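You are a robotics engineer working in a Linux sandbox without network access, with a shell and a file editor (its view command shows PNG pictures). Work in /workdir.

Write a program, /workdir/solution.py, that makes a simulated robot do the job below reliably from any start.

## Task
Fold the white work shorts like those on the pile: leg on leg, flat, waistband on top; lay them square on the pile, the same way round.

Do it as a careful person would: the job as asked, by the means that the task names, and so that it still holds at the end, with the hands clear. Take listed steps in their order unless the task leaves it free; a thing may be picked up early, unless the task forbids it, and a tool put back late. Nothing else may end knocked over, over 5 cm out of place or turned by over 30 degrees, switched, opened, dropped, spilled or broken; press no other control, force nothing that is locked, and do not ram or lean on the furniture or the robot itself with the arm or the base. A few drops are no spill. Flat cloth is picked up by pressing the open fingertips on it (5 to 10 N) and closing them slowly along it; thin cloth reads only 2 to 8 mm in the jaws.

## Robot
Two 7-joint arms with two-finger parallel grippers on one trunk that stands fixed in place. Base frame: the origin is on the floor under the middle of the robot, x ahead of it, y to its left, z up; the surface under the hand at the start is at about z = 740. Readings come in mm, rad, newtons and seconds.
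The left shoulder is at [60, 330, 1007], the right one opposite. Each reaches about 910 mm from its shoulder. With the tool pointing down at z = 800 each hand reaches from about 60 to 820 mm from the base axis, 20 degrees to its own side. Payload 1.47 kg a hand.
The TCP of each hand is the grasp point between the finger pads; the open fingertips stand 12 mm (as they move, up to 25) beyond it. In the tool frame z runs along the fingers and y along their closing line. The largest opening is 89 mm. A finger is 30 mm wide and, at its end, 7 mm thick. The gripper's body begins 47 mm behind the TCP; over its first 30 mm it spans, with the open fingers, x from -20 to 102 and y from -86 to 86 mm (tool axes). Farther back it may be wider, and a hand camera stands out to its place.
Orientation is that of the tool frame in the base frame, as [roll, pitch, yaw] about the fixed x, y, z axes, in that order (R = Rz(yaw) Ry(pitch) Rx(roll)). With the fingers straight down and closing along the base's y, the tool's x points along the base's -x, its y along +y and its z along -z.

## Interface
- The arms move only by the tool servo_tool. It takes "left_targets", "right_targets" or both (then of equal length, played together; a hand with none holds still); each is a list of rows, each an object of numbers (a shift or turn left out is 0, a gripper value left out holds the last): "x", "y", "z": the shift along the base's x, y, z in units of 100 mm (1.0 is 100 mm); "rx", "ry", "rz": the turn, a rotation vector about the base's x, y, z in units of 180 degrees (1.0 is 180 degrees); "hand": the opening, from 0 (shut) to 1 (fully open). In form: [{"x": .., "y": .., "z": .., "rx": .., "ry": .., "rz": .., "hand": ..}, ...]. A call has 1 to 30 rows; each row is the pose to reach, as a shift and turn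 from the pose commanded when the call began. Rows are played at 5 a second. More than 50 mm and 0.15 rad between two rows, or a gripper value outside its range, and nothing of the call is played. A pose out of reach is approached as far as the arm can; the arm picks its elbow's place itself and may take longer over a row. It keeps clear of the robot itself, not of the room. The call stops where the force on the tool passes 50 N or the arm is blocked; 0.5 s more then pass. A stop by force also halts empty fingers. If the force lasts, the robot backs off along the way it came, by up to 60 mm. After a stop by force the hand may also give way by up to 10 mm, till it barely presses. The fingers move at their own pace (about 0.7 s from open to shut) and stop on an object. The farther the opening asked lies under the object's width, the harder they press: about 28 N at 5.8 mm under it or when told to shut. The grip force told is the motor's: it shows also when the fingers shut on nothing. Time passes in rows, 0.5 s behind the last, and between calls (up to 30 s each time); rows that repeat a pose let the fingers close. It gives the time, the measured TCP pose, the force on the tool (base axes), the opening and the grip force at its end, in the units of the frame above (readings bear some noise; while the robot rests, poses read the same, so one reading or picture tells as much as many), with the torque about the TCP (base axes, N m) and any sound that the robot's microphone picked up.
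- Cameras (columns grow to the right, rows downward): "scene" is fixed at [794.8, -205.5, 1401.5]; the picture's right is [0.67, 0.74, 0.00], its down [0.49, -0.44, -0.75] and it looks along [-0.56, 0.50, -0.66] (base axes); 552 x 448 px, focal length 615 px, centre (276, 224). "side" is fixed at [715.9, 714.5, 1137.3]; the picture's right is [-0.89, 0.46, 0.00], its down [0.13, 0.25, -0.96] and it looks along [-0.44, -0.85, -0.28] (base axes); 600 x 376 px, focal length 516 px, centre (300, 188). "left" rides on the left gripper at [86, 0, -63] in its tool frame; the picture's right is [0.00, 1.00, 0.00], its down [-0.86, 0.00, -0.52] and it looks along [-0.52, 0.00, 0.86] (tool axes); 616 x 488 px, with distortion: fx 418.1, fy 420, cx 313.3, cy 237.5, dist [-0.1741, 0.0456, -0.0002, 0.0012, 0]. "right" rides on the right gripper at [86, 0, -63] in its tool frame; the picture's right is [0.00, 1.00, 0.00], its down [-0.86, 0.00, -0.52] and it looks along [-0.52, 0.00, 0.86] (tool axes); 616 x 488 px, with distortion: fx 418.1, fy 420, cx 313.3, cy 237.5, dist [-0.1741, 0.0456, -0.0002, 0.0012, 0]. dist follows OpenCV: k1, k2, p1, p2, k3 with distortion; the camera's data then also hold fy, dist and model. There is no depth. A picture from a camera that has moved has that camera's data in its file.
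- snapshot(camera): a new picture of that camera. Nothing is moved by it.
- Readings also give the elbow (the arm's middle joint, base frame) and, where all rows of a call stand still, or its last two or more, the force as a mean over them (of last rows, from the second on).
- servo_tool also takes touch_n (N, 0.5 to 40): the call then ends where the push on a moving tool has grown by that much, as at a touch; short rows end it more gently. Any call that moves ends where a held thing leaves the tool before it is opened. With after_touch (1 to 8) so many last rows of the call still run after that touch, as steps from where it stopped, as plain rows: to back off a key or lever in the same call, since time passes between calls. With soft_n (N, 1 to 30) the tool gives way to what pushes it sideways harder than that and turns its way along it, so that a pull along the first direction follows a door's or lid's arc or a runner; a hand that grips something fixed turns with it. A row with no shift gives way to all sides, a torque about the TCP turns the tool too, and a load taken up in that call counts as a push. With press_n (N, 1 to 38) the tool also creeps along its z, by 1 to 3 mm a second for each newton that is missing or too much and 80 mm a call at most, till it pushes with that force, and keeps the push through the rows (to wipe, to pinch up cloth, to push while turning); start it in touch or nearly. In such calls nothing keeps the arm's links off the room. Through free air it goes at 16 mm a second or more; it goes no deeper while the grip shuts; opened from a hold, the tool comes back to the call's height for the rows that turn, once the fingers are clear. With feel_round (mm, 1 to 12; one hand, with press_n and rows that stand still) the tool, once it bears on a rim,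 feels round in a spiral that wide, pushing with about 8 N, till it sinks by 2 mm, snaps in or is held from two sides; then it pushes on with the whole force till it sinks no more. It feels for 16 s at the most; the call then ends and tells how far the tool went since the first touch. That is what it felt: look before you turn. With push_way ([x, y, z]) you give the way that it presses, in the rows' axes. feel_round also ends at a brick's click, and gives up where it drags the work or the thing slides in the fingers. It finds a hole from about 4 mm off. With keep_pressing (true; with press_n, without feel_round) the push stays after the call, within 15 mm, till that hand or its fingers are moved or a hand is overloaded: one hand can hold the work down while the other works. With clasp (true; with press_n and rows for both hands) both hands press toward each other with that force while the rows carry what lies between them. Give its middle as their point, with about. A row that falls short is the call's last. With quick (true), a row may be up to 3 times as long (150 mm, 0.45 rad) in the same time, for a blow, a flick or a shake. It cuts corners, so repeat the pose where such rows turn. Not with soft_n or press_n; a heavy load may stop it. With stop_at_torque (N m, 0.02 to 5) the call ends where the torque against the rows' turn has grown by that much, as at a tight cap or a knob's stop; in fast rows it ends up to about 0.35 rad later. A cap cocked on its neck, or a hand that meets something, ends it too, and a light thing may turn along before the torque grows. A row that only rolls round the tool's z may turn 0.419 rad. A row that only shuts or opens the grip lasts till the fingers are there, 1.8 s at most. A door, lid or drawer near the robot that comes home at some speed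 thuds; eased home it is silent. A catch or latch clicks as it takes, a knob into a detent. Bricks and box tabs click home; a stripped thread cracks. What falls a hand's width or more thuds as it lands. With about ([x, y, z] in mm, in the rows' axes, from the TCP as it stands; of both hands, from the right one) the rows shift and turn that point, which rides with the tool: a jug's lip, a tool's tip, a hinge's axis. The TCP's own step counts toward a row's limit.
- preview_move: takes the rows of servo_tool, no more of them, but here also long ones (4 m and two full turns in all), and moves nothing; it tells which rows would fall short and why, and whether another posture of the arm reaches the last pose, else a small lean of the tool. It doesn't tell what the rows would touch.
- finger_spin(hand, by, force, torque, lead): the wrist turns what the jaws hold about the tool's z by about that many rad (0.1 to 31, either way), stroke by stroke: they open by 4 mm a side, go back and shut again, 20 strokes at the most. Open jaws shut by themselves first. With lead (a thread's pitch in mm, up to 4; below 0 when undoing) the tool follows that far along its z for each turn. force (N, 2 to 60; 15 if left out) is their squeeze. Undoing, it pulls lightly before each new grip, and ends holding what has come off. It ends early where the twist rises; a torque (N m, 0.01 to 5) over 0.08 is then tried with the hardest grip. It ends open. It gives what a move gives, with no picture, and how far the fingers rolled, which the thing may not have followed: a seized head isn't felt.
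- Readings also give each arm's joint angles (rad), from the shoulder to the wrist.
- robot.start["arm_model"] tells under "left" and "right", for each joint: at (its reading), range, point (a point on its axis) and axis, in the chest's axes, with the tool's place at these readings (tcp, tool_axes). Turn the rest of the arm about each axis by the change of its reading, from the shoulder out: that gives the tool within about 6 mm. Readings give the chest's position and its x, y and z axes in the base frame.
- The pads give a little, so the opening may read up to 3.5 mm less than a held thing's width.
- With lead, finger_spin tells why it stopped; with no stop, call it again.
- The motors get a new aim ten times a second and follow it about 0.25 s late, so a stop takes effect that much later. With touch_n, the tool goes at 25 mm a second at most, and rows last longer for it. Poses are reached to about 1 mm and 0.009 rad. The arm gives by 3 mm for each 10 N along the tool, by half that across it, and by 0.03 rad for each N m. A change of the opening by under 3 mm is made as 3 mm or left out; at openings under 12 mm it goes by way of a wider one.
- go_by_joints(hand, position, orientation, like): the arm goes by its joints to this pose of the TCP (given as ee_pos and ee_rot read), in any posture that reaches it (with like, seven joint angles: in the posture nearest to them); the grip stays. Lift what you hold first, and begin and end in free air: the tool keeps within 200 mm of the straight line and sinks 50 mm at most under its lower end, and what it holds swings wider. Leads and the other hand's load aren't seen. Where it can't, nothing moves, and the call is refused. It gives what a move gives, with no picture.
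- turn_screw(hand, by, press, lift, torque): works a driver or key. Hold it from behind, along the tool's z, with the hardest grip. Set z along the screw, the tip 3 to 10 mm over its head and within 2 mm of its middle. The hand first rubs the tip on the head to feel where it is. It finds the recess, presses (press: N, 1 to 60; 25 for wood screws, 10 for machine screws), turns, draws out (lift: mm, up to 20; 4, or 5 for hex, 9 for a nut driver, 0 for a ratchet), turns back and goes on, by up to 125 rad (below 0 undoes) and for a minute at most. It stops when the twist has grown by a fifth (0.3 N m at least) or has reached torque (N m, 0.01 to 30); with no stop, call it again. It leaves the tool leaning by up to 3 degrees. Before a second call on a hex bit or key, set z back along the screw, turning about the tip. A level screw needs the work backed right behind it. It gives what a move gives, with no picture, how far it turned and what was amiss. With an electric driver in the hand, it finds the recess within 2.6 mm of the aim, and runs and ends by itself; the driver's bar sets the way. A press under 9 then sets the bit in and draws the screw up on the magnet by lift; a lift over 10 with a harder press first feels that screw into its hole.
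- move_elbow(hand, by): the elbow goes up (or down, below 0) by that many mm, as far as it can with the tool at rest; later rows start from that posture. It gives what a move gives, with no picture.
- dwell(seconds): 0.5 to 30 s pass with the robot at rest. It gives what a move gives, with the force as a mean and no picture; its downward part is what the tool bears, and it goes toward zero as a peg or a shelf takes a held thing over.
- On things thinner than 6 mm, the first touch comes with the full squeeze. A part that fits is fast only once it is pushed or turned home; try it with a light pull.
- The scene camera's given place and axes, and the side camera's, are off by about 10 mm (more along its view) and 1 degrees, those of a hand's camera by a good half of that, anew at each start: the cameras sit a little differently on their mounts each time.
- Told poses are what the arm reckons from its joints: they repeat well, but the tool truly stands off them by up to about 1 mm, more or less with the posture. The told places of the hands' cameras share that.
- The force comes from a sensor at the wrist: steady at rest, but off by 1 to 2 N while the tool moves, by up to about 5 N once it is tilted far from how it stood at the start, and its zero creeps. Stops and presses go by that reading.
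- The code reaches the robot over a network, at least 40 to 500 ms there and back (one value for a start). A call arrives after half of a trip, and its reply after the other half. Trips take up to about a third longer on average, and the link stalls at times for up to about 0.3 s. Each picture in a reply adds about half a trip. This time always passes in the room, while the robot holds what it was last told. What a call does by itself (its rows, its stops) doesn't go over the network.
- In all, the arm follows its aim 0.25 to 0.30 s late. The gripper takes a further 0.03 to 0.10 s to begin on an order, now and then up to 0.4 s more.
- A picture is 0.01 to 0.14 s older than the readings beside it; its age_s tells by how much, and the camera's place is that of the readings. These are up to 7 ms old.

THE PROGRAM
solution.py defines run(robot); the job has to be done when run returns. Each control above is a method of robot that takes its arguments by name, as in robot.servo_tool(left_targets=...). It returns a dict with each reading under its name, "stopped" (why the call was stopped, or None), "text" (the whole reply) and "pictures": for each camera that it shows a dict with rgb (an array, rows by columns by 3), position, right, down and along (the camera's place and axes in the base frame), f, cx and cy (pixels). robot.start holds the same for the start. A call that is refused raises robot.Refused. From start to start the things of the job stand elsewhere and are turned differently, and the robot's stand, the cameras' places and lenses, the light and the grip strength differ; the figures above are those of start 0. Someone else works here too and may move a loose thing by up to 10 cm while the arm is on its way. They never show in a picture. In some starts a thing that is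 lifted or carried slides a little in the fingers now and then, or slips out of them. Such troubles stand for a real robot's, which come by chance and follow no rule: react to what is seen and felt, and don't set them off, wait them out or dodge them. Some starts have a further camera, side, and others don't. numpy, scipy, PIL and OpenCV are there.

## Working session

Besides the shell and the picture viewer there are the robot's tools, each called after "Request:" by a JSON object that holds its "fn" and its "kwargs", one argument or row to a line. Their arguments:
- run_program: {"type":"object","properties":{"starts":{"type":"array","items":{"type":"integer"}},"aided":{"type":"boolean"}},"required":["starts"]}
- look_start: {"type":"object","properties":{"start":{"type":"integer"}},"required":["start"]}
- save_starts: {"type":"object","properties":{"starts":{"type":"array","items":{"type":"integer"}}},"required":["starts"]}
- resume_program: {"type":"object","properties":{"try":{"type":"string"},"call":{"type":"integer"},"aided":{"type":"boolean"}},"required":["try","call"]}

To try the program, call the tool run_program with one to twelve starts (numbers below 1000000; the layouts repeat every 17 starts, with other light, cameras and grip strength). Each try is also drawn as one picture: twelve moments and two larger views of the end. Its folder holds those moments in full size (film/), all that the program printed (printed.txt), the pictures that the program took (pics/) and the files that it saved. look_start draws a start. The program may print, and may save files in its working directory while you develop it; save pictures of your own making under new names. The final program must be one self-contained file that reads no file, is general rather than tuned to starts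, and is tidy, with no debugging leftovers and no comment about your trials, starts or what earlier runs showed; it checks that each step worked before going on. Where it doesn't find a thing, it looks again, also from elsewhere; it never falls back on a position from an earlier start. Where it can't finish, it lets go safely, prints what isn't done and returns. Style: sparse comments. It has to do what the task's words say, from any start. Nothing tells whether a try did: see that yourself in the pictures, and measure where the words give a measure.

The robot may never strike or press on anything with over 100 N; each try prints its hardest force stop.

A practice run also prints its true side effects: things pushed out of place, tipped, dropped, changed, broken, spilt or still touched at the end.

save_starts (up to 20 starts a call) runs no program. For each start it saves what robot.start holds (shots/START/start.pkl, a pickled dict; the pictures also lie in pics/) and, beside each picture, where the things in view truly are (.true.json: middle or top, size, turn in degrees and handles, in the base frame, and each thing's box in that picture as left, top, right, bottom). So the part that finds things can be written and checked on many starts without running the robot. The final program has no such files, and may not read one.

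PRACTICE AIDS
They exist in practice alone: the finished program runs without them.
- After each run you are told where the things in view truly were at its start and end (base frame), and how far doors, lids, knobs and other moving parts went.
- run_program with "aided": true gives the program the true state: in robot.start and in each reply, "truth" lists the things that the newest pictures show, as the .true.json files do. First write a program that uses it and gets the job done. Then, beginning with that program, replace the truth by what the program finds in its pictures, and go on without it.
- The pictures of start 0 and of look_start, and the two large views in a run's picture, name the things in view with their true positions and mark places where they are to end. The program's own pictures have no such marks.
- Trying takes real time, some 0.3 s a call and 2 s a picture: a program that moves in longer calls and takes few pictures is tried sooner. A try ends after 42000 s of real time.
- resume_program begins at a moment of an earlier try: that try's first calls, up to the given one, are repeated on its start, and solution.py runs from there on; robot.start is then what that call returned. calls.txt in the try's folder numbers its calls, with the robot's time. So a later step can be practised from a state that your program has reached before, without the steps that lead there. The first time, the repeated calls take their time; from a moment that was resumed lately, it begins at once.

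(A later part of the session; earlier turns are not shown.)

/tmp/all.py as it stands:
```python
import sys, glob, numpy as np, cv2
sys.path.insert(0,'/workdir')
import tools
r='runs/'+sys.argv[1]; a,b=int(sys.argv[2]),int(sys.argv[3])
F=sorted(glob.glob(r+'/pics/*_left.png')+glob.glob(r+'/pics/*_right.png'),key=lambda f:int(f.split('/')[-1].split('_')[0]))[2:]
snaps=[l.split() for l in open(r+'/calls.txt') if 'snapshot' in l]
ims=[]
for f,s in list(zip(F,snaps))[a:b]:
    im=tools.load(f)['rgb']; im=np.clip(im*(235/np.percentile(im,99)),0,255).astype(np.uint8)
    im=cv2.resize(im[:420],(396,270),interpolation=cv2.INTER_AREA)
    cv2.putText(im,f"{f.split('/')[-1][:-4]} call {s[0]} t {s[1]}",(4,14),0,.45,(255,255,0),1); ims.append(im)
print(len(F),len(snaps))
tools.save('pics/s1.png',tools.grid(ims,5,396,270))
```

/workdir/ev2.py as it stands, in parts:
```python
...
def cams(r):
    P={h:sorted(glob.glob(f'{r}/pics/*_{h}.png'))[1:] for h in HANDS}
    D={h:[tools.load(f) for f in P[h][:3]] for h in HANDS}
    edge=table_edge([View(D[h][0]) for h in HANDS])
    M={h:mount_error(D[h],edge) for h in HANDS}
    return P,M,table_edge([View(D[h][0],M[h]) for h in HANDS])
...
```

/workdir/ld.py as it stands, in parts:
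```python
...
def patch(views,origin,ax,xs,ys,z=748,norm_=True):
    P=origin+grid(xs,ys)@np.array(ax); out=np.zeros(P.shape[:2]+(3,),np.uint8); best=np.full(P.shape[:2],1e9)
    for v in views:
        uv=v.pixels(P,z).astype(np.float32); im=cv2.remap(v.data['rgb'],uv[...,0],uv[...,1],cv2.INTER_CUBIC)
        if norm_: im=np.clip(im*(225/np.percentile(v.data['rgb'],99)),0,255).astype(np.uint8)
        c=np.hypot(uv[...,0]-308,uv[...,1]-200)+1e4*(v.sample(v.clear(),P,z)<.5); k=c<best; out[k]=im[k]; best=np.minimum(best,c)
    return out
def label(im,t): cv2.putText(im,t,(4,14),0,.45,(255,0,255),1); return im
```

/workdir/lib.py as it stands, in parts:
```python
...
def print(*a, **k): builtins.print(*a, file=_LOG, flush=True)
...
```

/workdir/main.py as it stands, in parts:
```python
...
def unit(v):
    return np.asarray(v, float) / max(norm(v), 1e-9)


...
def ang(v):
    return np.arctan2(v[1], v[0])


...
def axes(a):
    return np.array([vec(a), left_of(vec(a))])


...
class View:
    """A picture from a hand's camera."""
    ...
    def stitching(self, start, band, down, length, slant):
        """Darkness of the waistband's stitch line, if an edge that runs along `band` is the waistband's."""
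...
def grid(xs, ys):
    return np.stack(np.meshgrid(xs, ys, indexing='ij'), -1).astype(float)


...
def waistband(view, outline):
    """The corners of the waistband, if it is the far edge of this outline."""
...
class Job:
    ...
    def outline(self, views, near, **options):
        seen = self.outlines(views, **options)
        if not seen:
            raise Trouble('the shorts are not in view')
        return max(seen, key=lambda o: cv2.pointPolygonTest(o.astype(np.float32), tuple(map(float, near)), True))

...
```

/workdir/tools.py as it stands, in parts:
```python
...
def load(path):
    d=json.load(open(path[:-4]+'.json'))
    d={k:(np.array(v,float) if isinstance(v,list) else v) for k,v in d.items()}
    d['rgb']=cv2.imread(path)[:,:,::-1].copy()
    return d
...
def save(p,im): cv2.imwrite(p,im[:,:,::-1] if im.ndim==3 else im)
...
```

View /workdir/pics/r046_a.png

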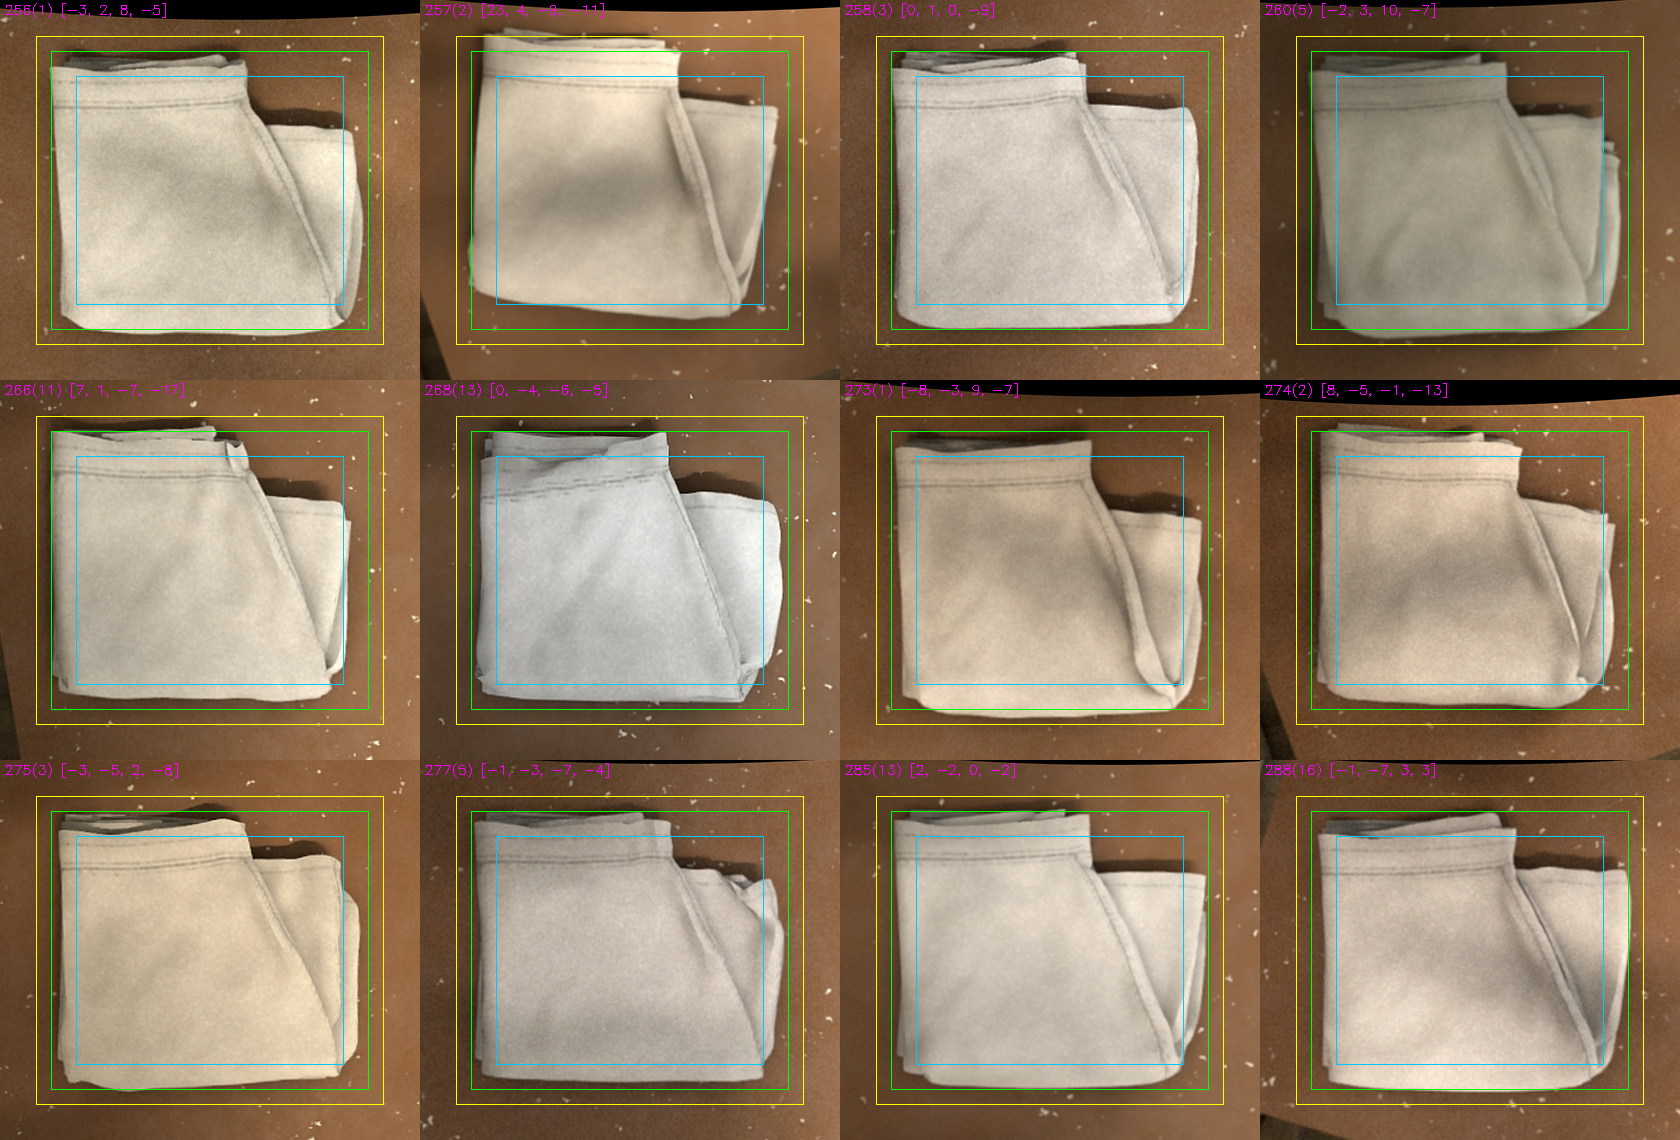

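View /workdir/pics/r046_d.png

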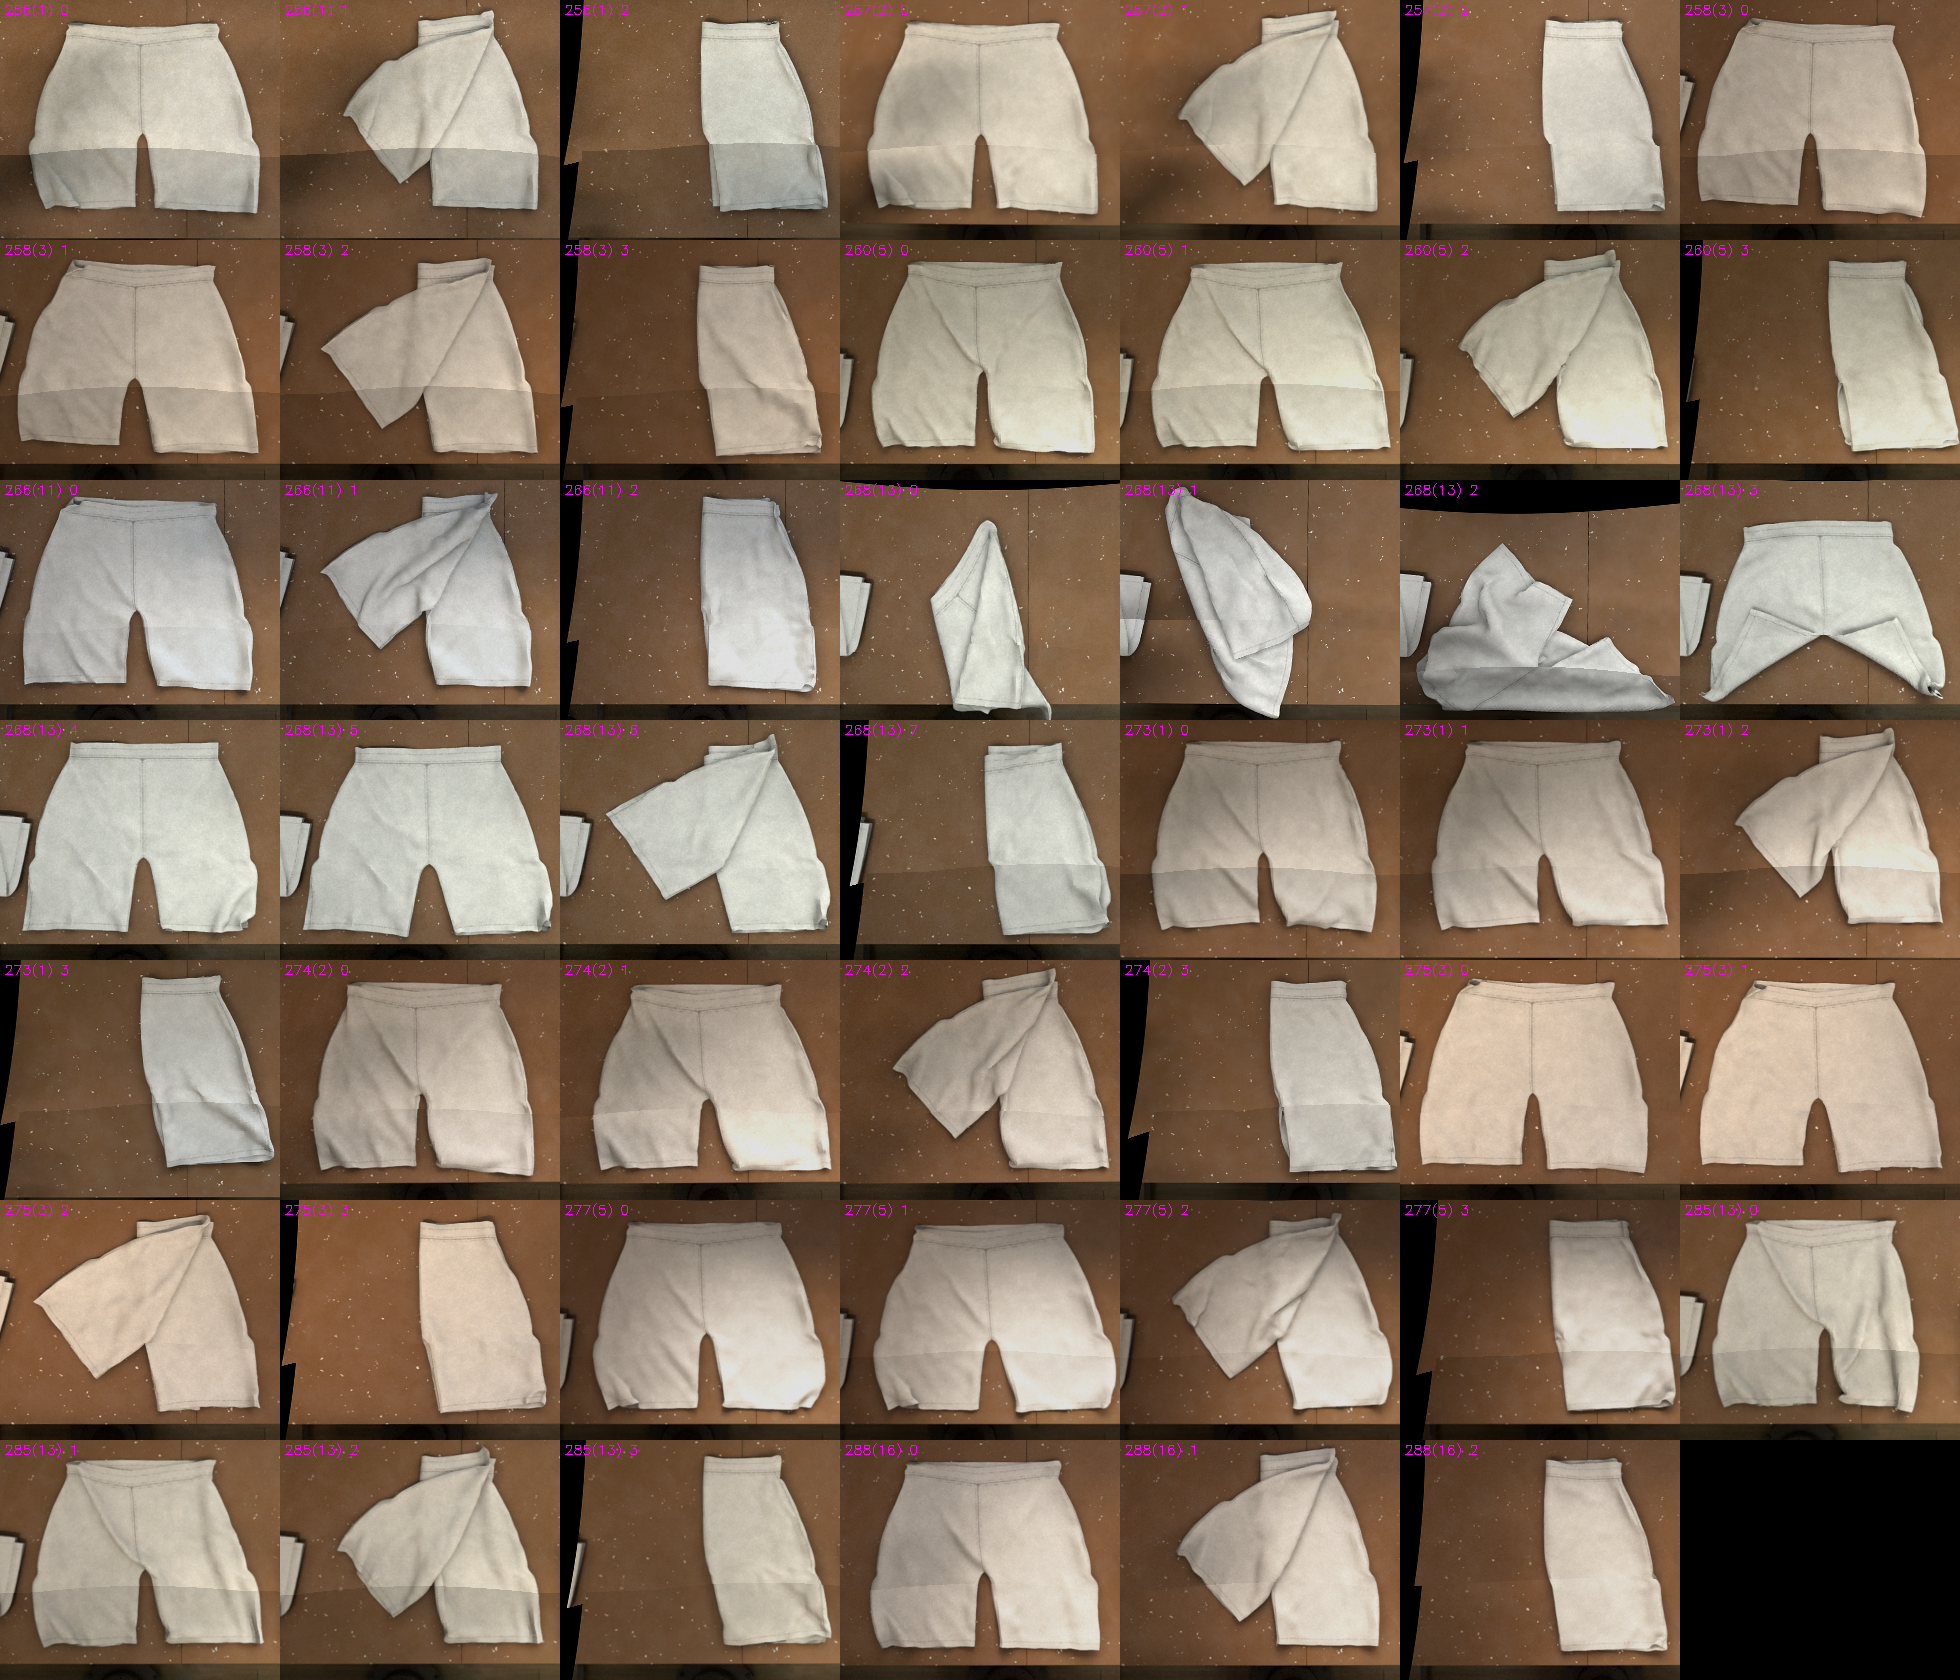

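View /workdir/pics/r046_c.png

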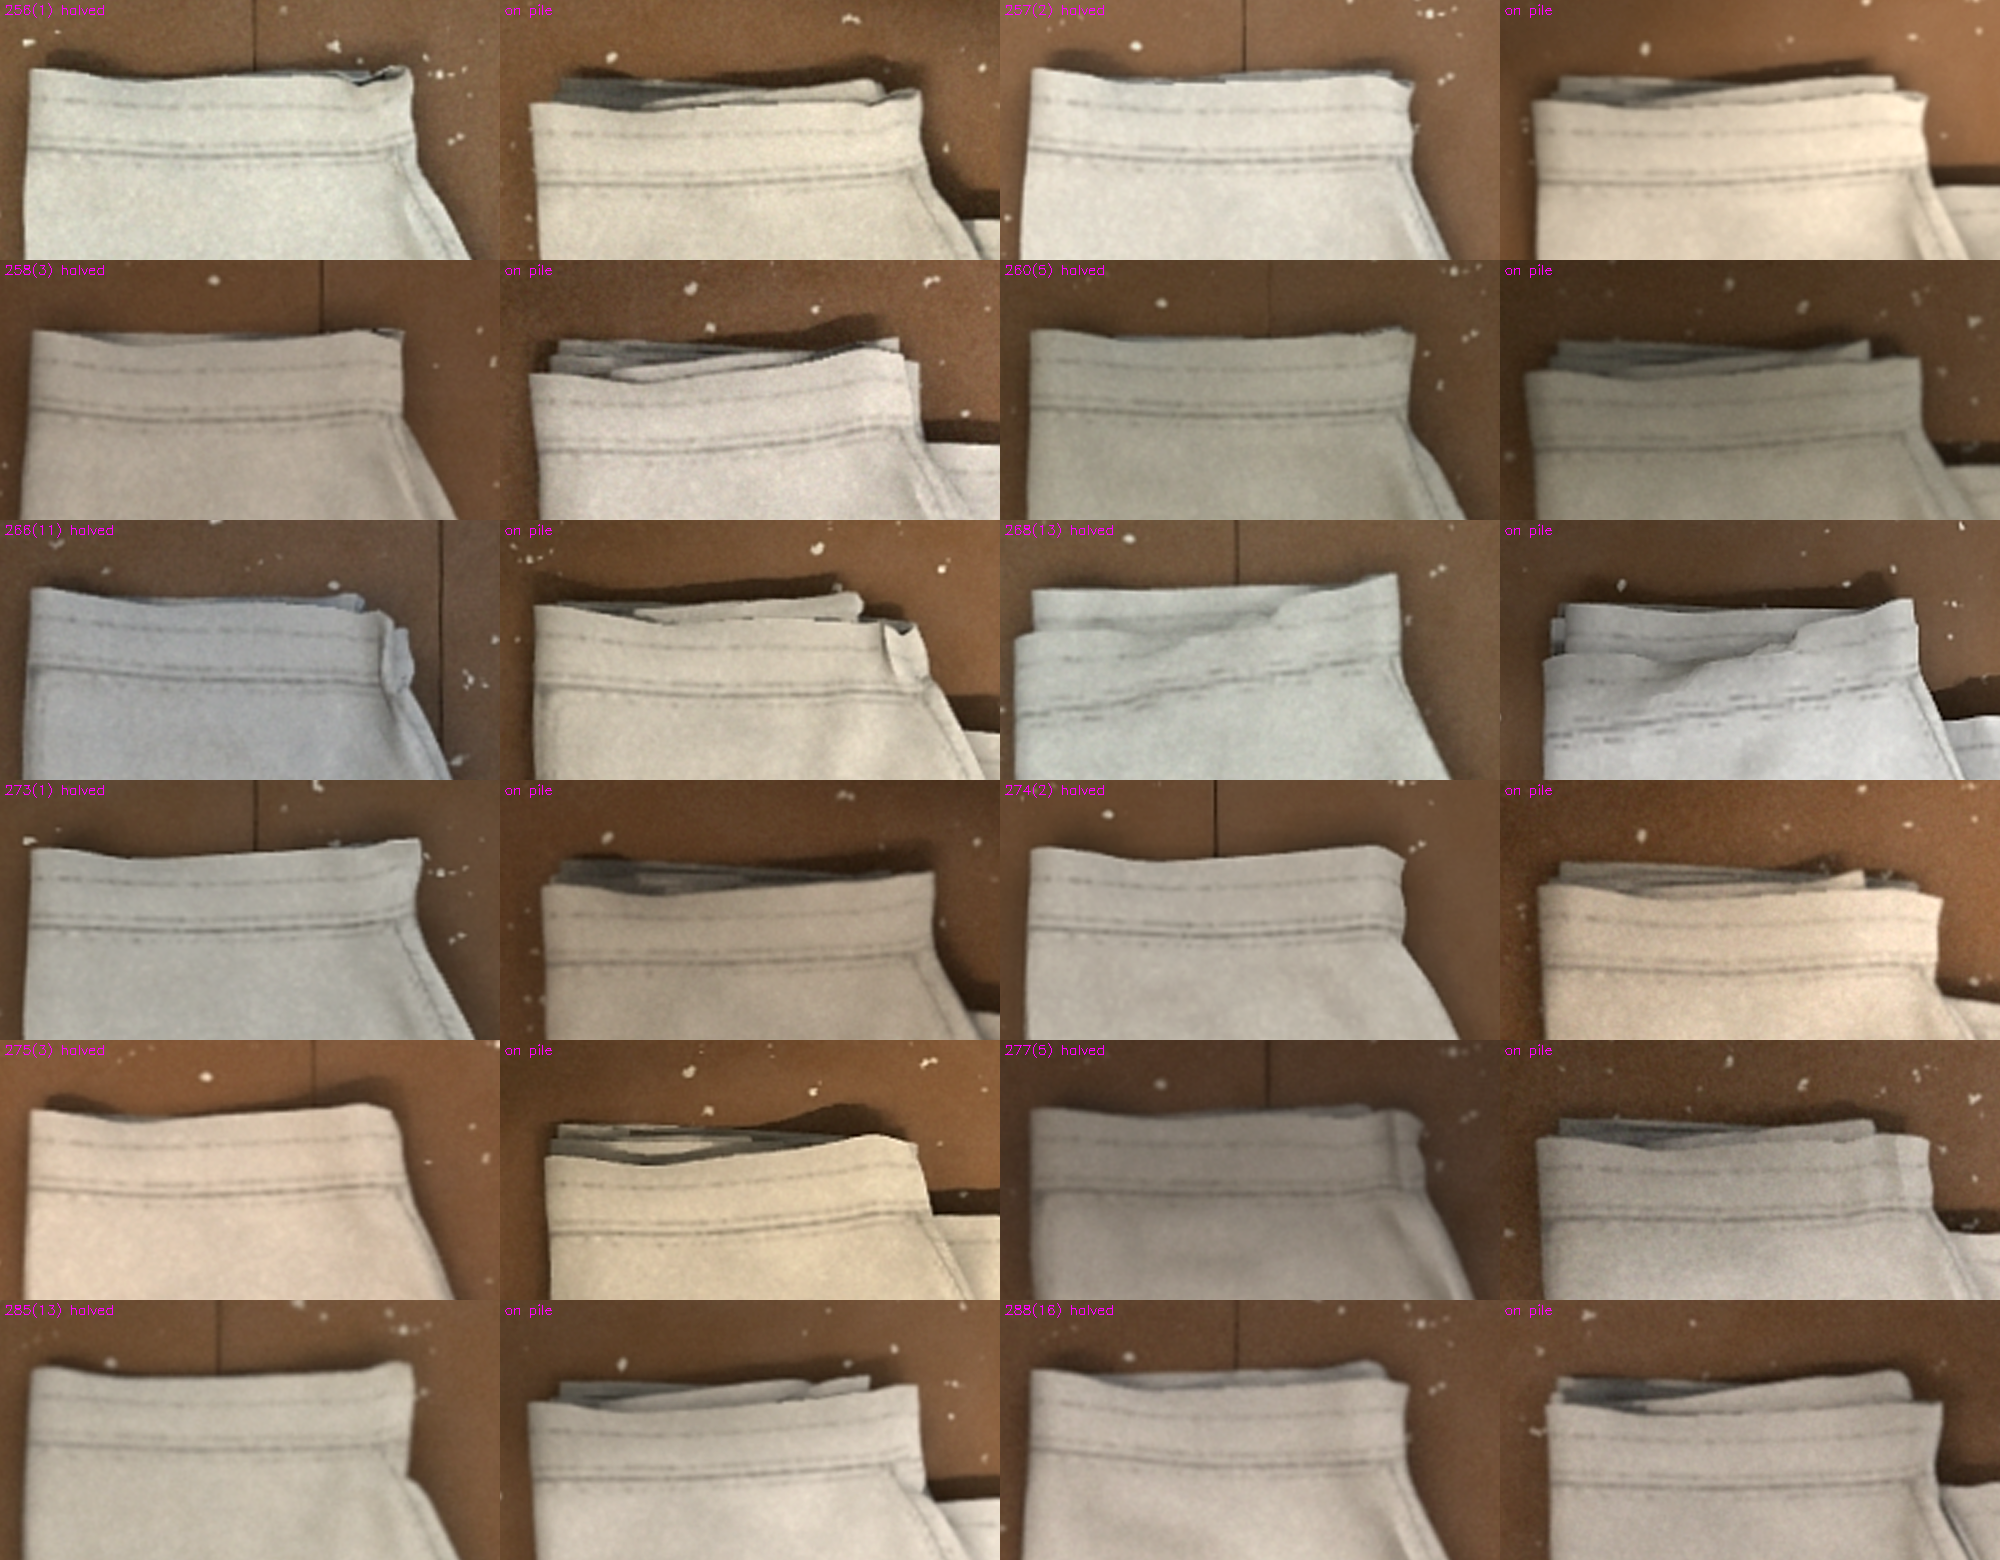

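```bash
cd /workdir; python3 /tmp/all.py 046_start268 6 26; cp pics/s1.png pics/r268.png; sed -n 33,75p runs/046_start268/calls.txt | tr '\n' ';'
```

```text
34 34
33 48.7 s servo_tool;34 48.8 s snapshot;35 51.4 s go_by_joints;36 52.6 s servo_tool;37 53.9 s servo_tool;38 56.4 s servo_tool;39 62.1 s servo_tool;40 64.1 s servo_tool;41 71.5 s servo_tool;42 73.8 s servo_tool;43 75.8 s go_by_joints;44 77.1 s servo_tool;45 77.2 s snapshot;46 81.2 s go_by_joints;47 82.4 s servo_tool;48 83.7 s servo_tool;49 86.2 s servo_tool;50 87.5 s servo_tool;51 92.3 s servo_tool;52 94.7 s servo_tool;53 96.9 s servo_tool;54 100.7 s go_by_joints;55 101.9 s servo_tool;56 106.2 s servo_tool;57 108.2 s servo_tool;58 110.2 s servo_tool;59 114.5 s go_by_joints;60 115.8 s servo_tool;61 118.1 s go_by_joints;62 119.3 s servo_tool;63 119.4 s snapshot;64 122.2 s go_by_joints;65 124.4 s go_by_joints;66 125.7 s servo_tool;67 125.8 s snapshot;68 127.5 s go_by_joints;69 128.7 s servo_tool;70 128.8 s snapshot;71 131.6 s go_by_joints;72 132.9 s servo_tool;73 136.6 s go_by_joints;74 138.6 s servo_tool;75 139.9 s servo_tool;
```

View /workdir/pics/r268.png

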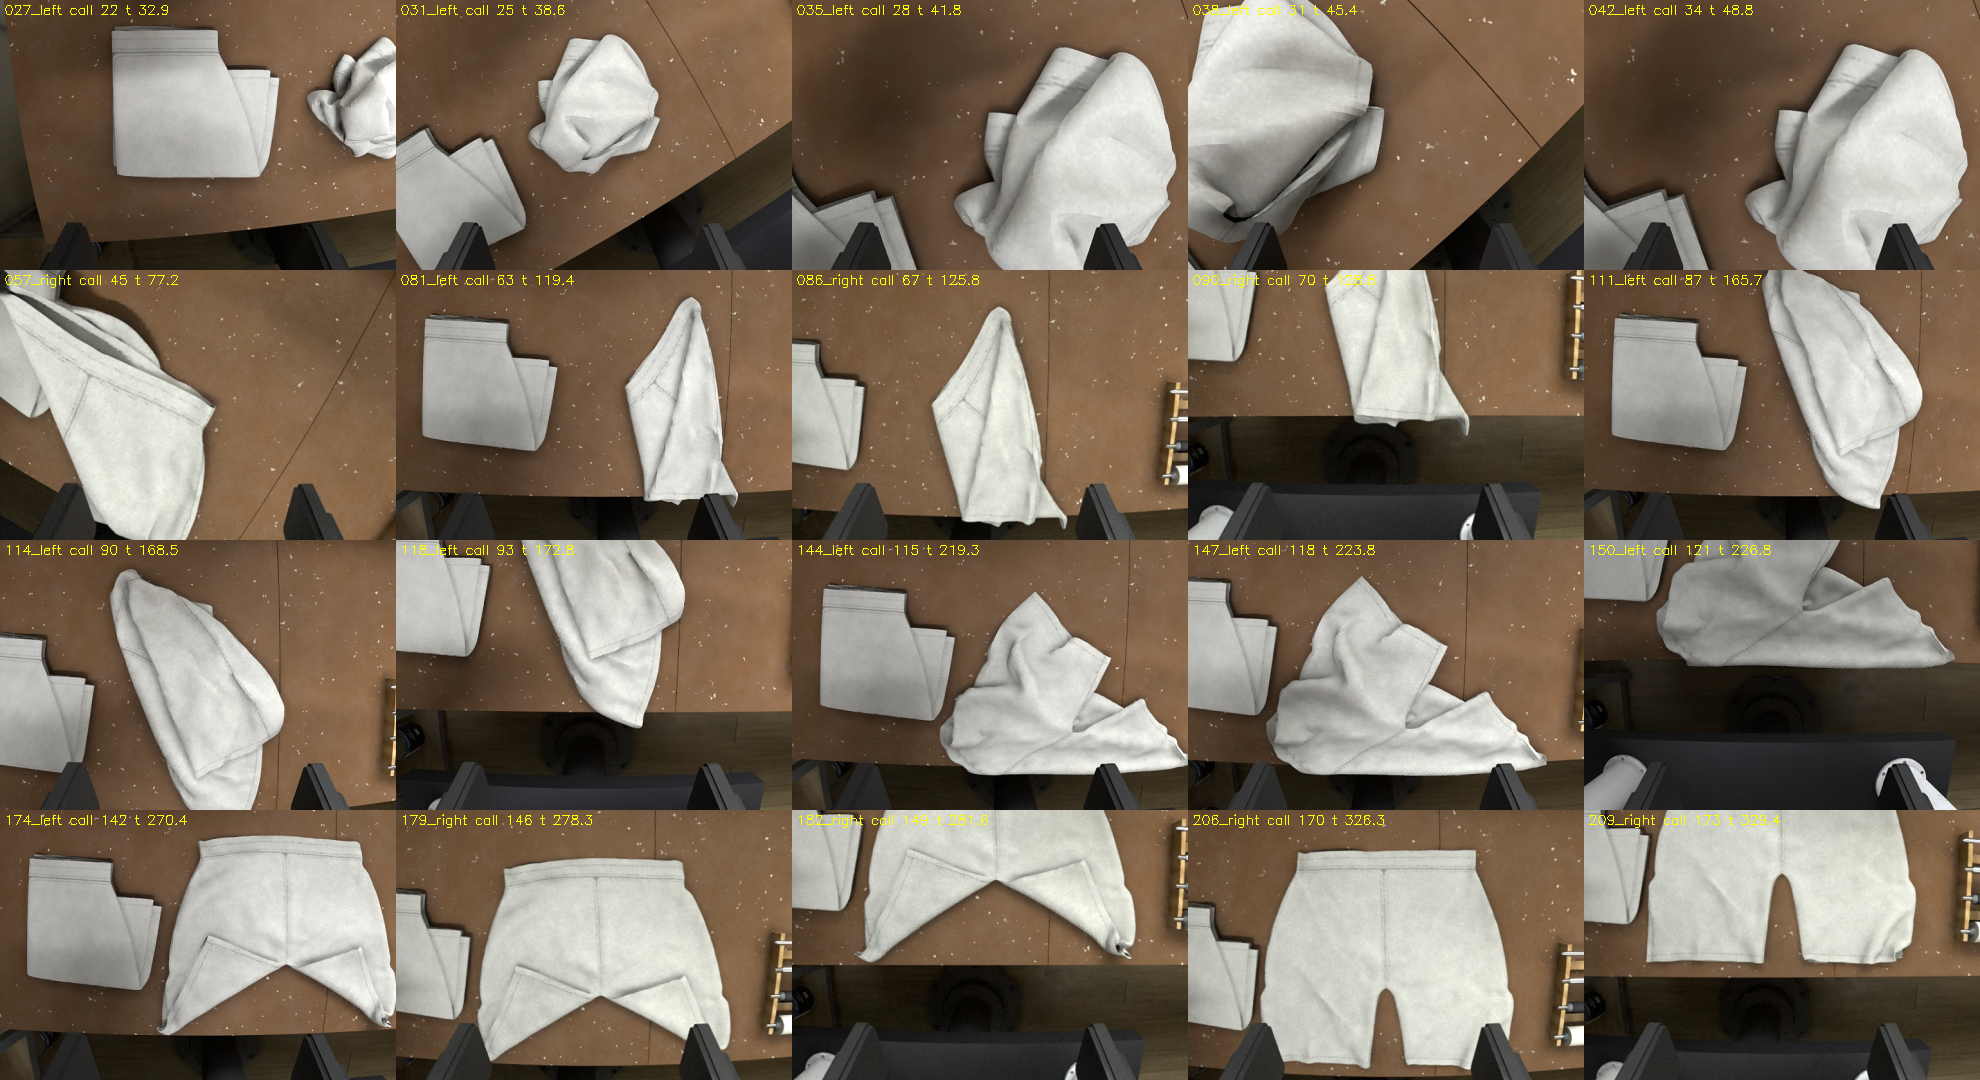

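View /workdir/pics/r046_b.png

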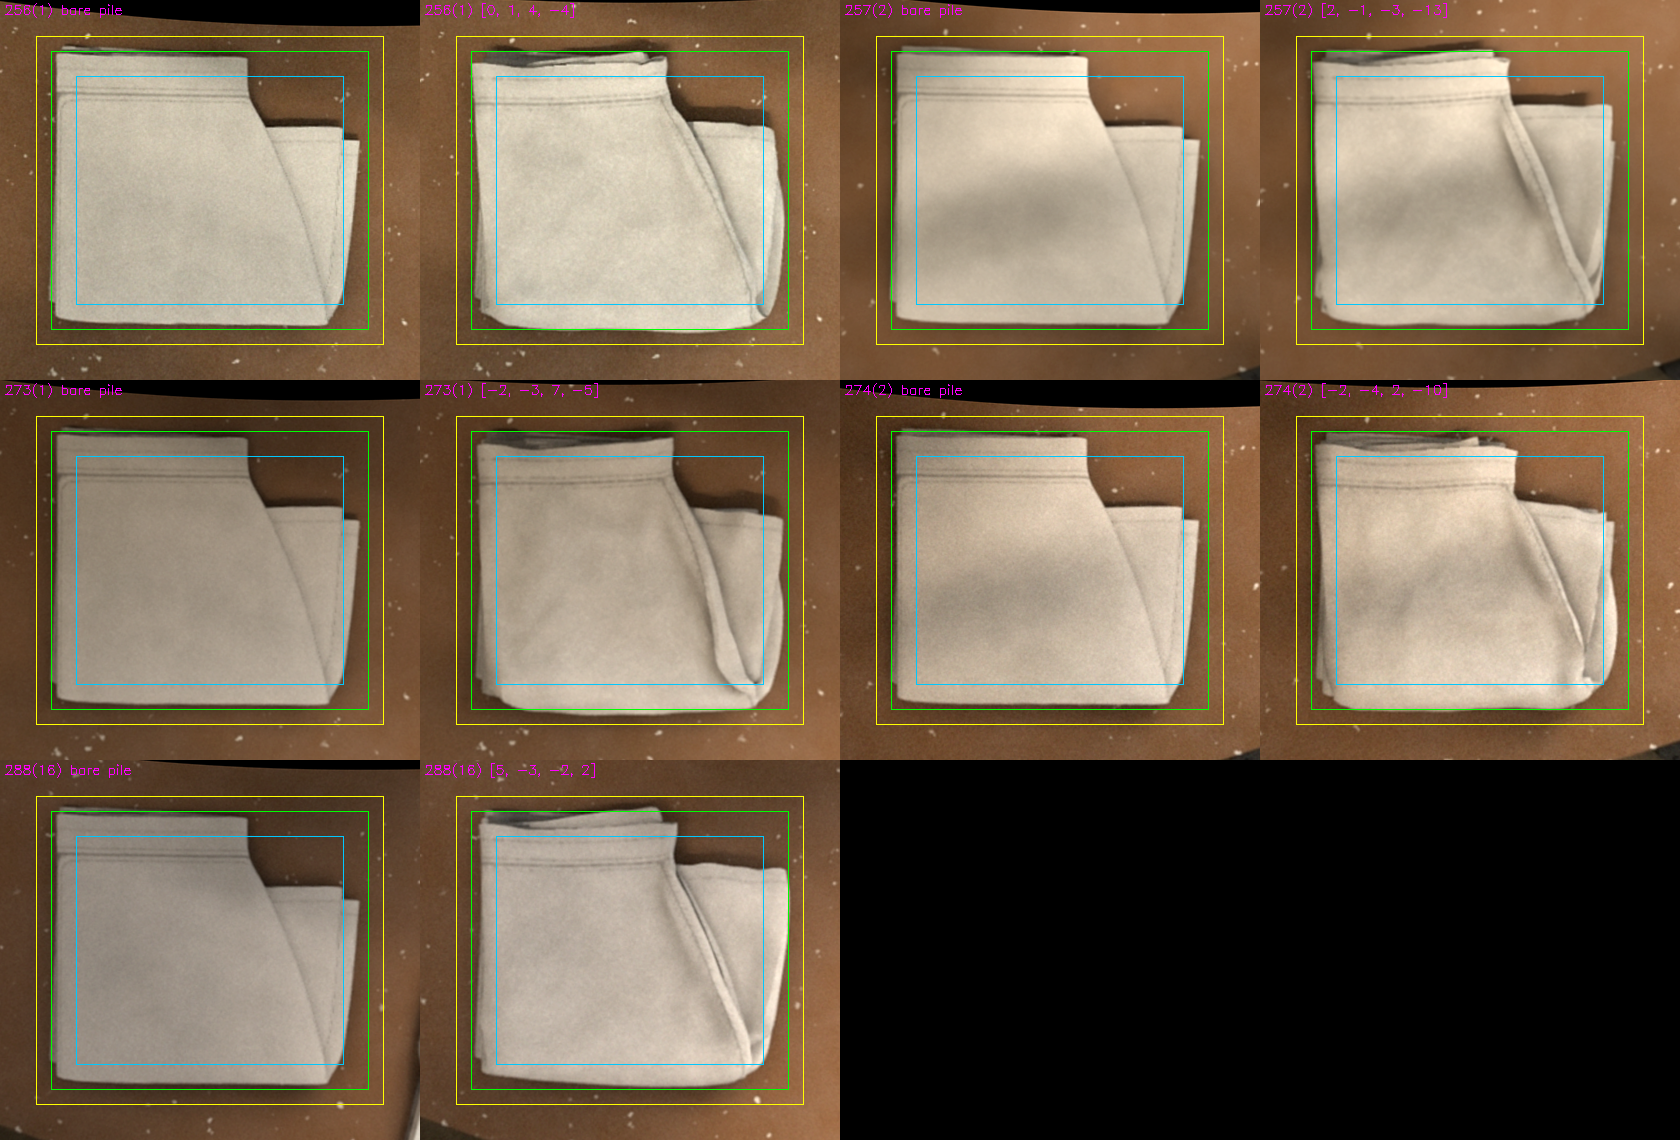

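```bash
cd /workdir; ls runs | sed 's/_start.*//' | uniq -c | tr '\n' ' '; echo; cat mk.sh; echo ----; cat restail.py; echo ----; cat ctx235.txt; echo ----; cat ctx.py; echo ----; cat exp11.py; nproc
```

```text
      1 002       1 003       3 004      12 005      12 006      12 007      12 008      12 009      12 010      12 011      12 012      12 013      12 014      12 015      12 016      12 017       1 018       1 019       1 020       1 021       1 022       1 023       1 024      12 025       1 026       1 027       1 028       1 029       1 030      12 031       1 032       1 033       1 034       1 035       1 036       1 037       1 038       1 039       1 040       1 041       1 042       1 043       1 044      12 045      12 046 
#!/bin/bash
# mk.sh "{variants}" "{faults by layout}" : development build
cat main.py devtail.py > solution.py; echo "VARIANTS = ${1:-dict()}" >> solution.py; echo "INJECT = ${2:-dict()}" >> solution.py
----


def resumed(robot):
    k = min(CTX, key=lambda k: abs(CTX[k]['t'] - robot.start['time'])); c = CTX[k]
    job = Job(_Robot(robot)); job.edge, job.room, job.lifted = c['edge'], c['room'], True
    job.arms.mount = {h: np.array(m) for h, m in c['mount'].items()}
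    job.pile = np.array(c['pile']); job.home = None if c['home'] is None else np.array(c['home'])
    return k, job, (np.array(c['inner']), np.array(c['outer']), c['jut'])
def spy(arms, tag):
    r = arms.robot.r.snapshot(camera='scene'); t = next((t for t in r.get('truth', []) if t['name'] == 'white work shorts'), {})
    s = arms.state
    builtins.print(tag, 't', s['time'], 'w', s['left_width'], s['right_width'], 'F', np.round(s['left_wrist_force'], 1).tolist(), np.round(s['right_wrist_force'], 1).tolist(),
                   'lean', np.round(arms.at('right')[4:], 2).tolist(), 'gap', round(float(norm(arms.tip('left') - arms.tip('right')))), 'tipR', arms.tip('right').round().tolist(), t.get('own_corners'))
----
CTX = {235: {'t': 291.4, 'edge': 244.0, 'room': -448.67430625872646, 'mount': {'left': [6.377683442958493, 1.0681753640862761, -2.730110726751697, 2.724857209019162, -1.7958861452372124, -1.3703247541671724], 'right': [-1.33812994817752, 2.377553387878798, -1.885487591254816, 1.663460385365163, 5.104288536021192, 9.271736911810406]}, 'pile': [575.8086469984339, 460.11703067766115, 0.029518437259227752], 'home': None, 'inner': [485.7536357714244, -11.750794214308762], 'outer': [498.48860490534724, -284.99770074004795], 'jut': 0.0}}
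----
import sys,glob,re
names=sys.argv[1:]; sys.argv=sys.argv[:1]
from ld import *
from ev2 import cams, TRUE
out={}
for nm in names:
    r='runs/'+nm; k=int(r.split('start')[-1]); P,M,edge=cams(r)
    F=sorted(P['left'][3:]+P['right'][3:],key=lambda f:int(f.split('/')[-1].split('_')[0]))
    V=[View(tools.load(f),M['left' if 'left' in f else 'right']) for f in F]
    snaps=[l.split() for l in open(r+'/calls.txt') if 'snapshot' in l][6:]
    z=[v.data['position'][2] for v in V]
    j=Job.__new__(Job); j.edge=edge; home=find_pile(V[0],edge)[0]; j.pile=home
    W=[View(tools.load(f),M['right']) for f in P['right'][:3]]
    things=[o for o in j.outlines(W[::2],100) if o[:,1].mean()<-150 and edge<o[:,0].mean()<edge+540]
    room=max([o[:,1].max()+30 for o in things]+[-620])
    for i in range(6,len(V)-1):
        if abs(z[i]-1260)<8 and abs(z[i-1]-1300)<8 and abs(z[i-2]-1300)<8 and V[i].data['position'][1]>250 and V[i-1].data['position'][1]<60:
            n=i+1
            while abs(z[n]-1260)<8: n+=1
            j.overview=lambda m:V[i-2:i]
            half=j.measure_half((V[i-2].data['position'][:2]+V[i-1].data['position'][:2])/2+(10,0))
            pile=find_pile(V[n-1],edge)[0]
            print(nm,'resume at',snaps[n-1],file=sys.stderr)
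            out[k]=dict(t=float(snaps[n-1][1]),edge=float(edge),room=float(room),mount={h:M[h].tolist() for h in M},pile=pile.tolist(),home=find_pile(V[i],edge)[0].tolist() if n>i+1 else None,inner=half[0].tolist(),outer=half[1].tolist(),jut=float(half[2]))
            break
print('CTX =',out)
----
def run(robot):
    k, job, (inner, outer, jut) = resumed(robot); arms = job.arms; move = arms.move; W = [robot.start['right_width']]
    def logged(*g, **k):
        r = move(*g, **k); W.append(arms.state['right_width']); return r
    arms.move = logged; arms.pinch = lambda *a, **k: True
    builtins.print(k, tried(lambda: job.lay_on_pile(inner, outer, jut)), [w for w in W if w < 25], job.overhang().round())
2
```

```bash
cd /workdir; cat > /tmp/faces.py <<'E'
import sys, glob, pickle, numpy as np, cv2
sys.path.insert(0,'/workdir')
import tools
from main import *
from multiprocessing import Pool
sys.argv=sys.argv[:1]
from ev2 import cams
def one(r):
    out=[]
    try:
        P,M,edge=cams(r)
    except Exception as e:
        return out
    F=sorted(glob.glob(r+'/pics/*_left.png')+glob.glob(r+'/pics/*_right.png'),key=lambda f:int(f.split('/')[-1].split('_')[0]))
    V=[(f,View(tools.load(f),M['left' if 'left' in f else 'right'])) for f in F[8:]]
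    pairs=[i for i in range(len(V)-1) if abs(V[i][1].data['position'][2]-1300)<12 and abs(V[i+1][1].data['position'][2]-1300)<12 and 120<V[i][1].data['position'][0]-V[i+1][1].data['position'][0]<260]
    j=Job.__new__(Job); j.edge=edge
    for n,i in enumerate(pairs):
        vs=[V[i][1],V[i+1][1]]
        c=(vs[0].data['position'][:2]+vs[1].data['position'][:2])/2
        try: o=j.outline(vs,c,with_pile=True)
        except Trouble: continue
        w=waistband(vs[0],o)
        if w: out.append((r,n,V[i][0],vs[0].data,M['left' if 'left' in V[i][0] else 'right'],o,w))
    return out
if __name__=='__main__':
    R=[r for p in ('012','013','014','015','016','017','025','031','045','046') for r in sorted(glob.glob(f'runs/{p}_start*'))]
    with Pool(4) as p: res=[x for o in p.map(one,R) for x in o]
    pickle.dump(res,open('/tmp/faces.pkl','wb')); print(len(R),len(res))
E
timeout 560 python3 /tmp/faces.py
```

```text
120 103
```

```bash
cd /workdir; cmp solution.py main_045.py && echo same; cat > /tmp/face2.py <<'E'
import sys, pickle, numpy as np, cv2
sys.path.insert(0,'/workdir')
import tools
from main import *
from ld import patch, label
res=pickle.load(open('/tmp/faces.pkl','rb'))
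rows=[]
for r,n,f,data,m,o,w in res:
    v=View(data,m); far,left=axes(ang(w['left']-w['right'])-np.pi/2); mid=(w['left']+w['right'])/2
    loc=(o-mid)@np.c_[far,left]
    def top(s): return mid+loc[np.abs(loc[:,1]-s)<1.5,0].max()*far+s*left
    feats=[]
    for s in (1,-1):
        a,b=top(s*4),top(s*64); run=unit(b-a)
        feats.append(v.stitching(a,run,-far,50,.05))
    rows.append((min(feats),max(feats),r,n,v,top(0),np.array([far,left])))
rows.sort(key=lambda x:-x[0])
print([(round(a,3),round(b,3)) for a,b,*_ in rows])
ims=[label(patch([v],t,A,np.arange(15,-95,-1.),np.arange(110,-110,-1.),748),f'{r[5:8]}/{r.split("start")[1]}.{n} {a:.3f} {b:.3f}') for a,b,r,n,v,t,A in rows]
tools.save('pics/s1.png',tools.grid(ims,8,ims[0].shape[1],ims[0].shape[0]))
E
python3 /tmp/face2.py | sed 's/np.float64//g' | head -c 2500
```

```text
same
[((0.061), (0.061)), ((0.061), (0.065)), ((0.06), (0.064)), ((0.056), (0.057)), ((0.05), (0.056)), ((0.05), (0.063)), ((0.05), (0.054)), ((0.049), (0.056)), ((0.046), (0.048)), ((0.043), (0.049)), ((0.043), (0.045)), ((0.043), (0.053)), ((0.043), (0.051)), ((0.042), (0.044)), ((0.041), (0.05)), ((0.041), (0.047)), ((0.037), (0.047)), ((0.036), (0.043)), ((0.036), (0.043)), ((0.035), (0.049)), ((0.034), (0.044)), ((0.031), (0.047)), ((0.028), (0.04)), ((0.027), (0.035)), ((0.026), (0.03)), ((0.025), (0.033)), ((0.024), (0.044)), ((0.024), (0.04)), ((0.024), (0.027)), ((0.023), (0.027)), ((0.023), (0.028)), ((0.022), (0.031)), ((0.022), (0.028)), ((0.022), (0.023)), ((0.021), (0.026)), ((0.021), (0.043)), ((0.02), (0.022)), ((0.02), (0.028)), ((0.019), (0.024)), ((0.019), (0.021)), ((0.019), (0.023)), ((0.019), (0.019)), ((0.019), (0.023)), ((0.018), (0.033)), ((0.018), (0.021)), ((0.018), (0.024)), ((0.018), (0.019)), ((0.018), (0.02)), ((0.018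), (0.021)), ((0.017), (0.025)), ((0.017), (0.018)), ((0.017), (0.019)), ((0.017), (0.03)), ((0.017), (0.02)), ((0.017), (0.019)), ((0.016), (0.022)), ((0.016), (0.017)), ((0.016), (0.017)), ((0.016), (0.016)), ((0.016), (0.018)), ((0.015), (0.022)), ((0.015), (0.023)), ((0.015), (0.028)), ((0.015), (0.019)), ((0.014), (0.024)), ((0.014), (0.016)), ((0.014), (0.014)), ((0.013), (0.017)), ((0.013), (0.021)), ((0.013), (0.023)), ((0.013), (0.014)), ((0.013), (0.023)), ((0.013), (0.013)), ((0.012), (0.023)), ((0.012), (0.014)), ((0.012), (0.016)), ((0.011), (0.022)), ((0.011), (0.025)), ((0.011), (0.023)), ((0.011), (0.016)), ((0.011), (0.02)), ((0.011), (0.03)), ((0.011), (0.012)), ((0.011), (0.016)), ((0.01), (0.02)), ((0.01), (0.021)), ((0.01), (0.041)), ((0.009), (0.01)), ((0.009), (0.029)), ((0.009), (0.014)), ((0.009), (0.032)), ((0.009), (0.025)), ((0.008), (0.015)), ((0.008), (0.017)), ((0.007), (0.023)), ((0.007), (0.026)), ((0.007), (0.03)), ((0.007), (0.016)), ((0.006), (0.014)), ((0.006), (0.006)), ((0.005), (0.031)), ((0.004), (0.011)), ((0.002), (0.012))]
```

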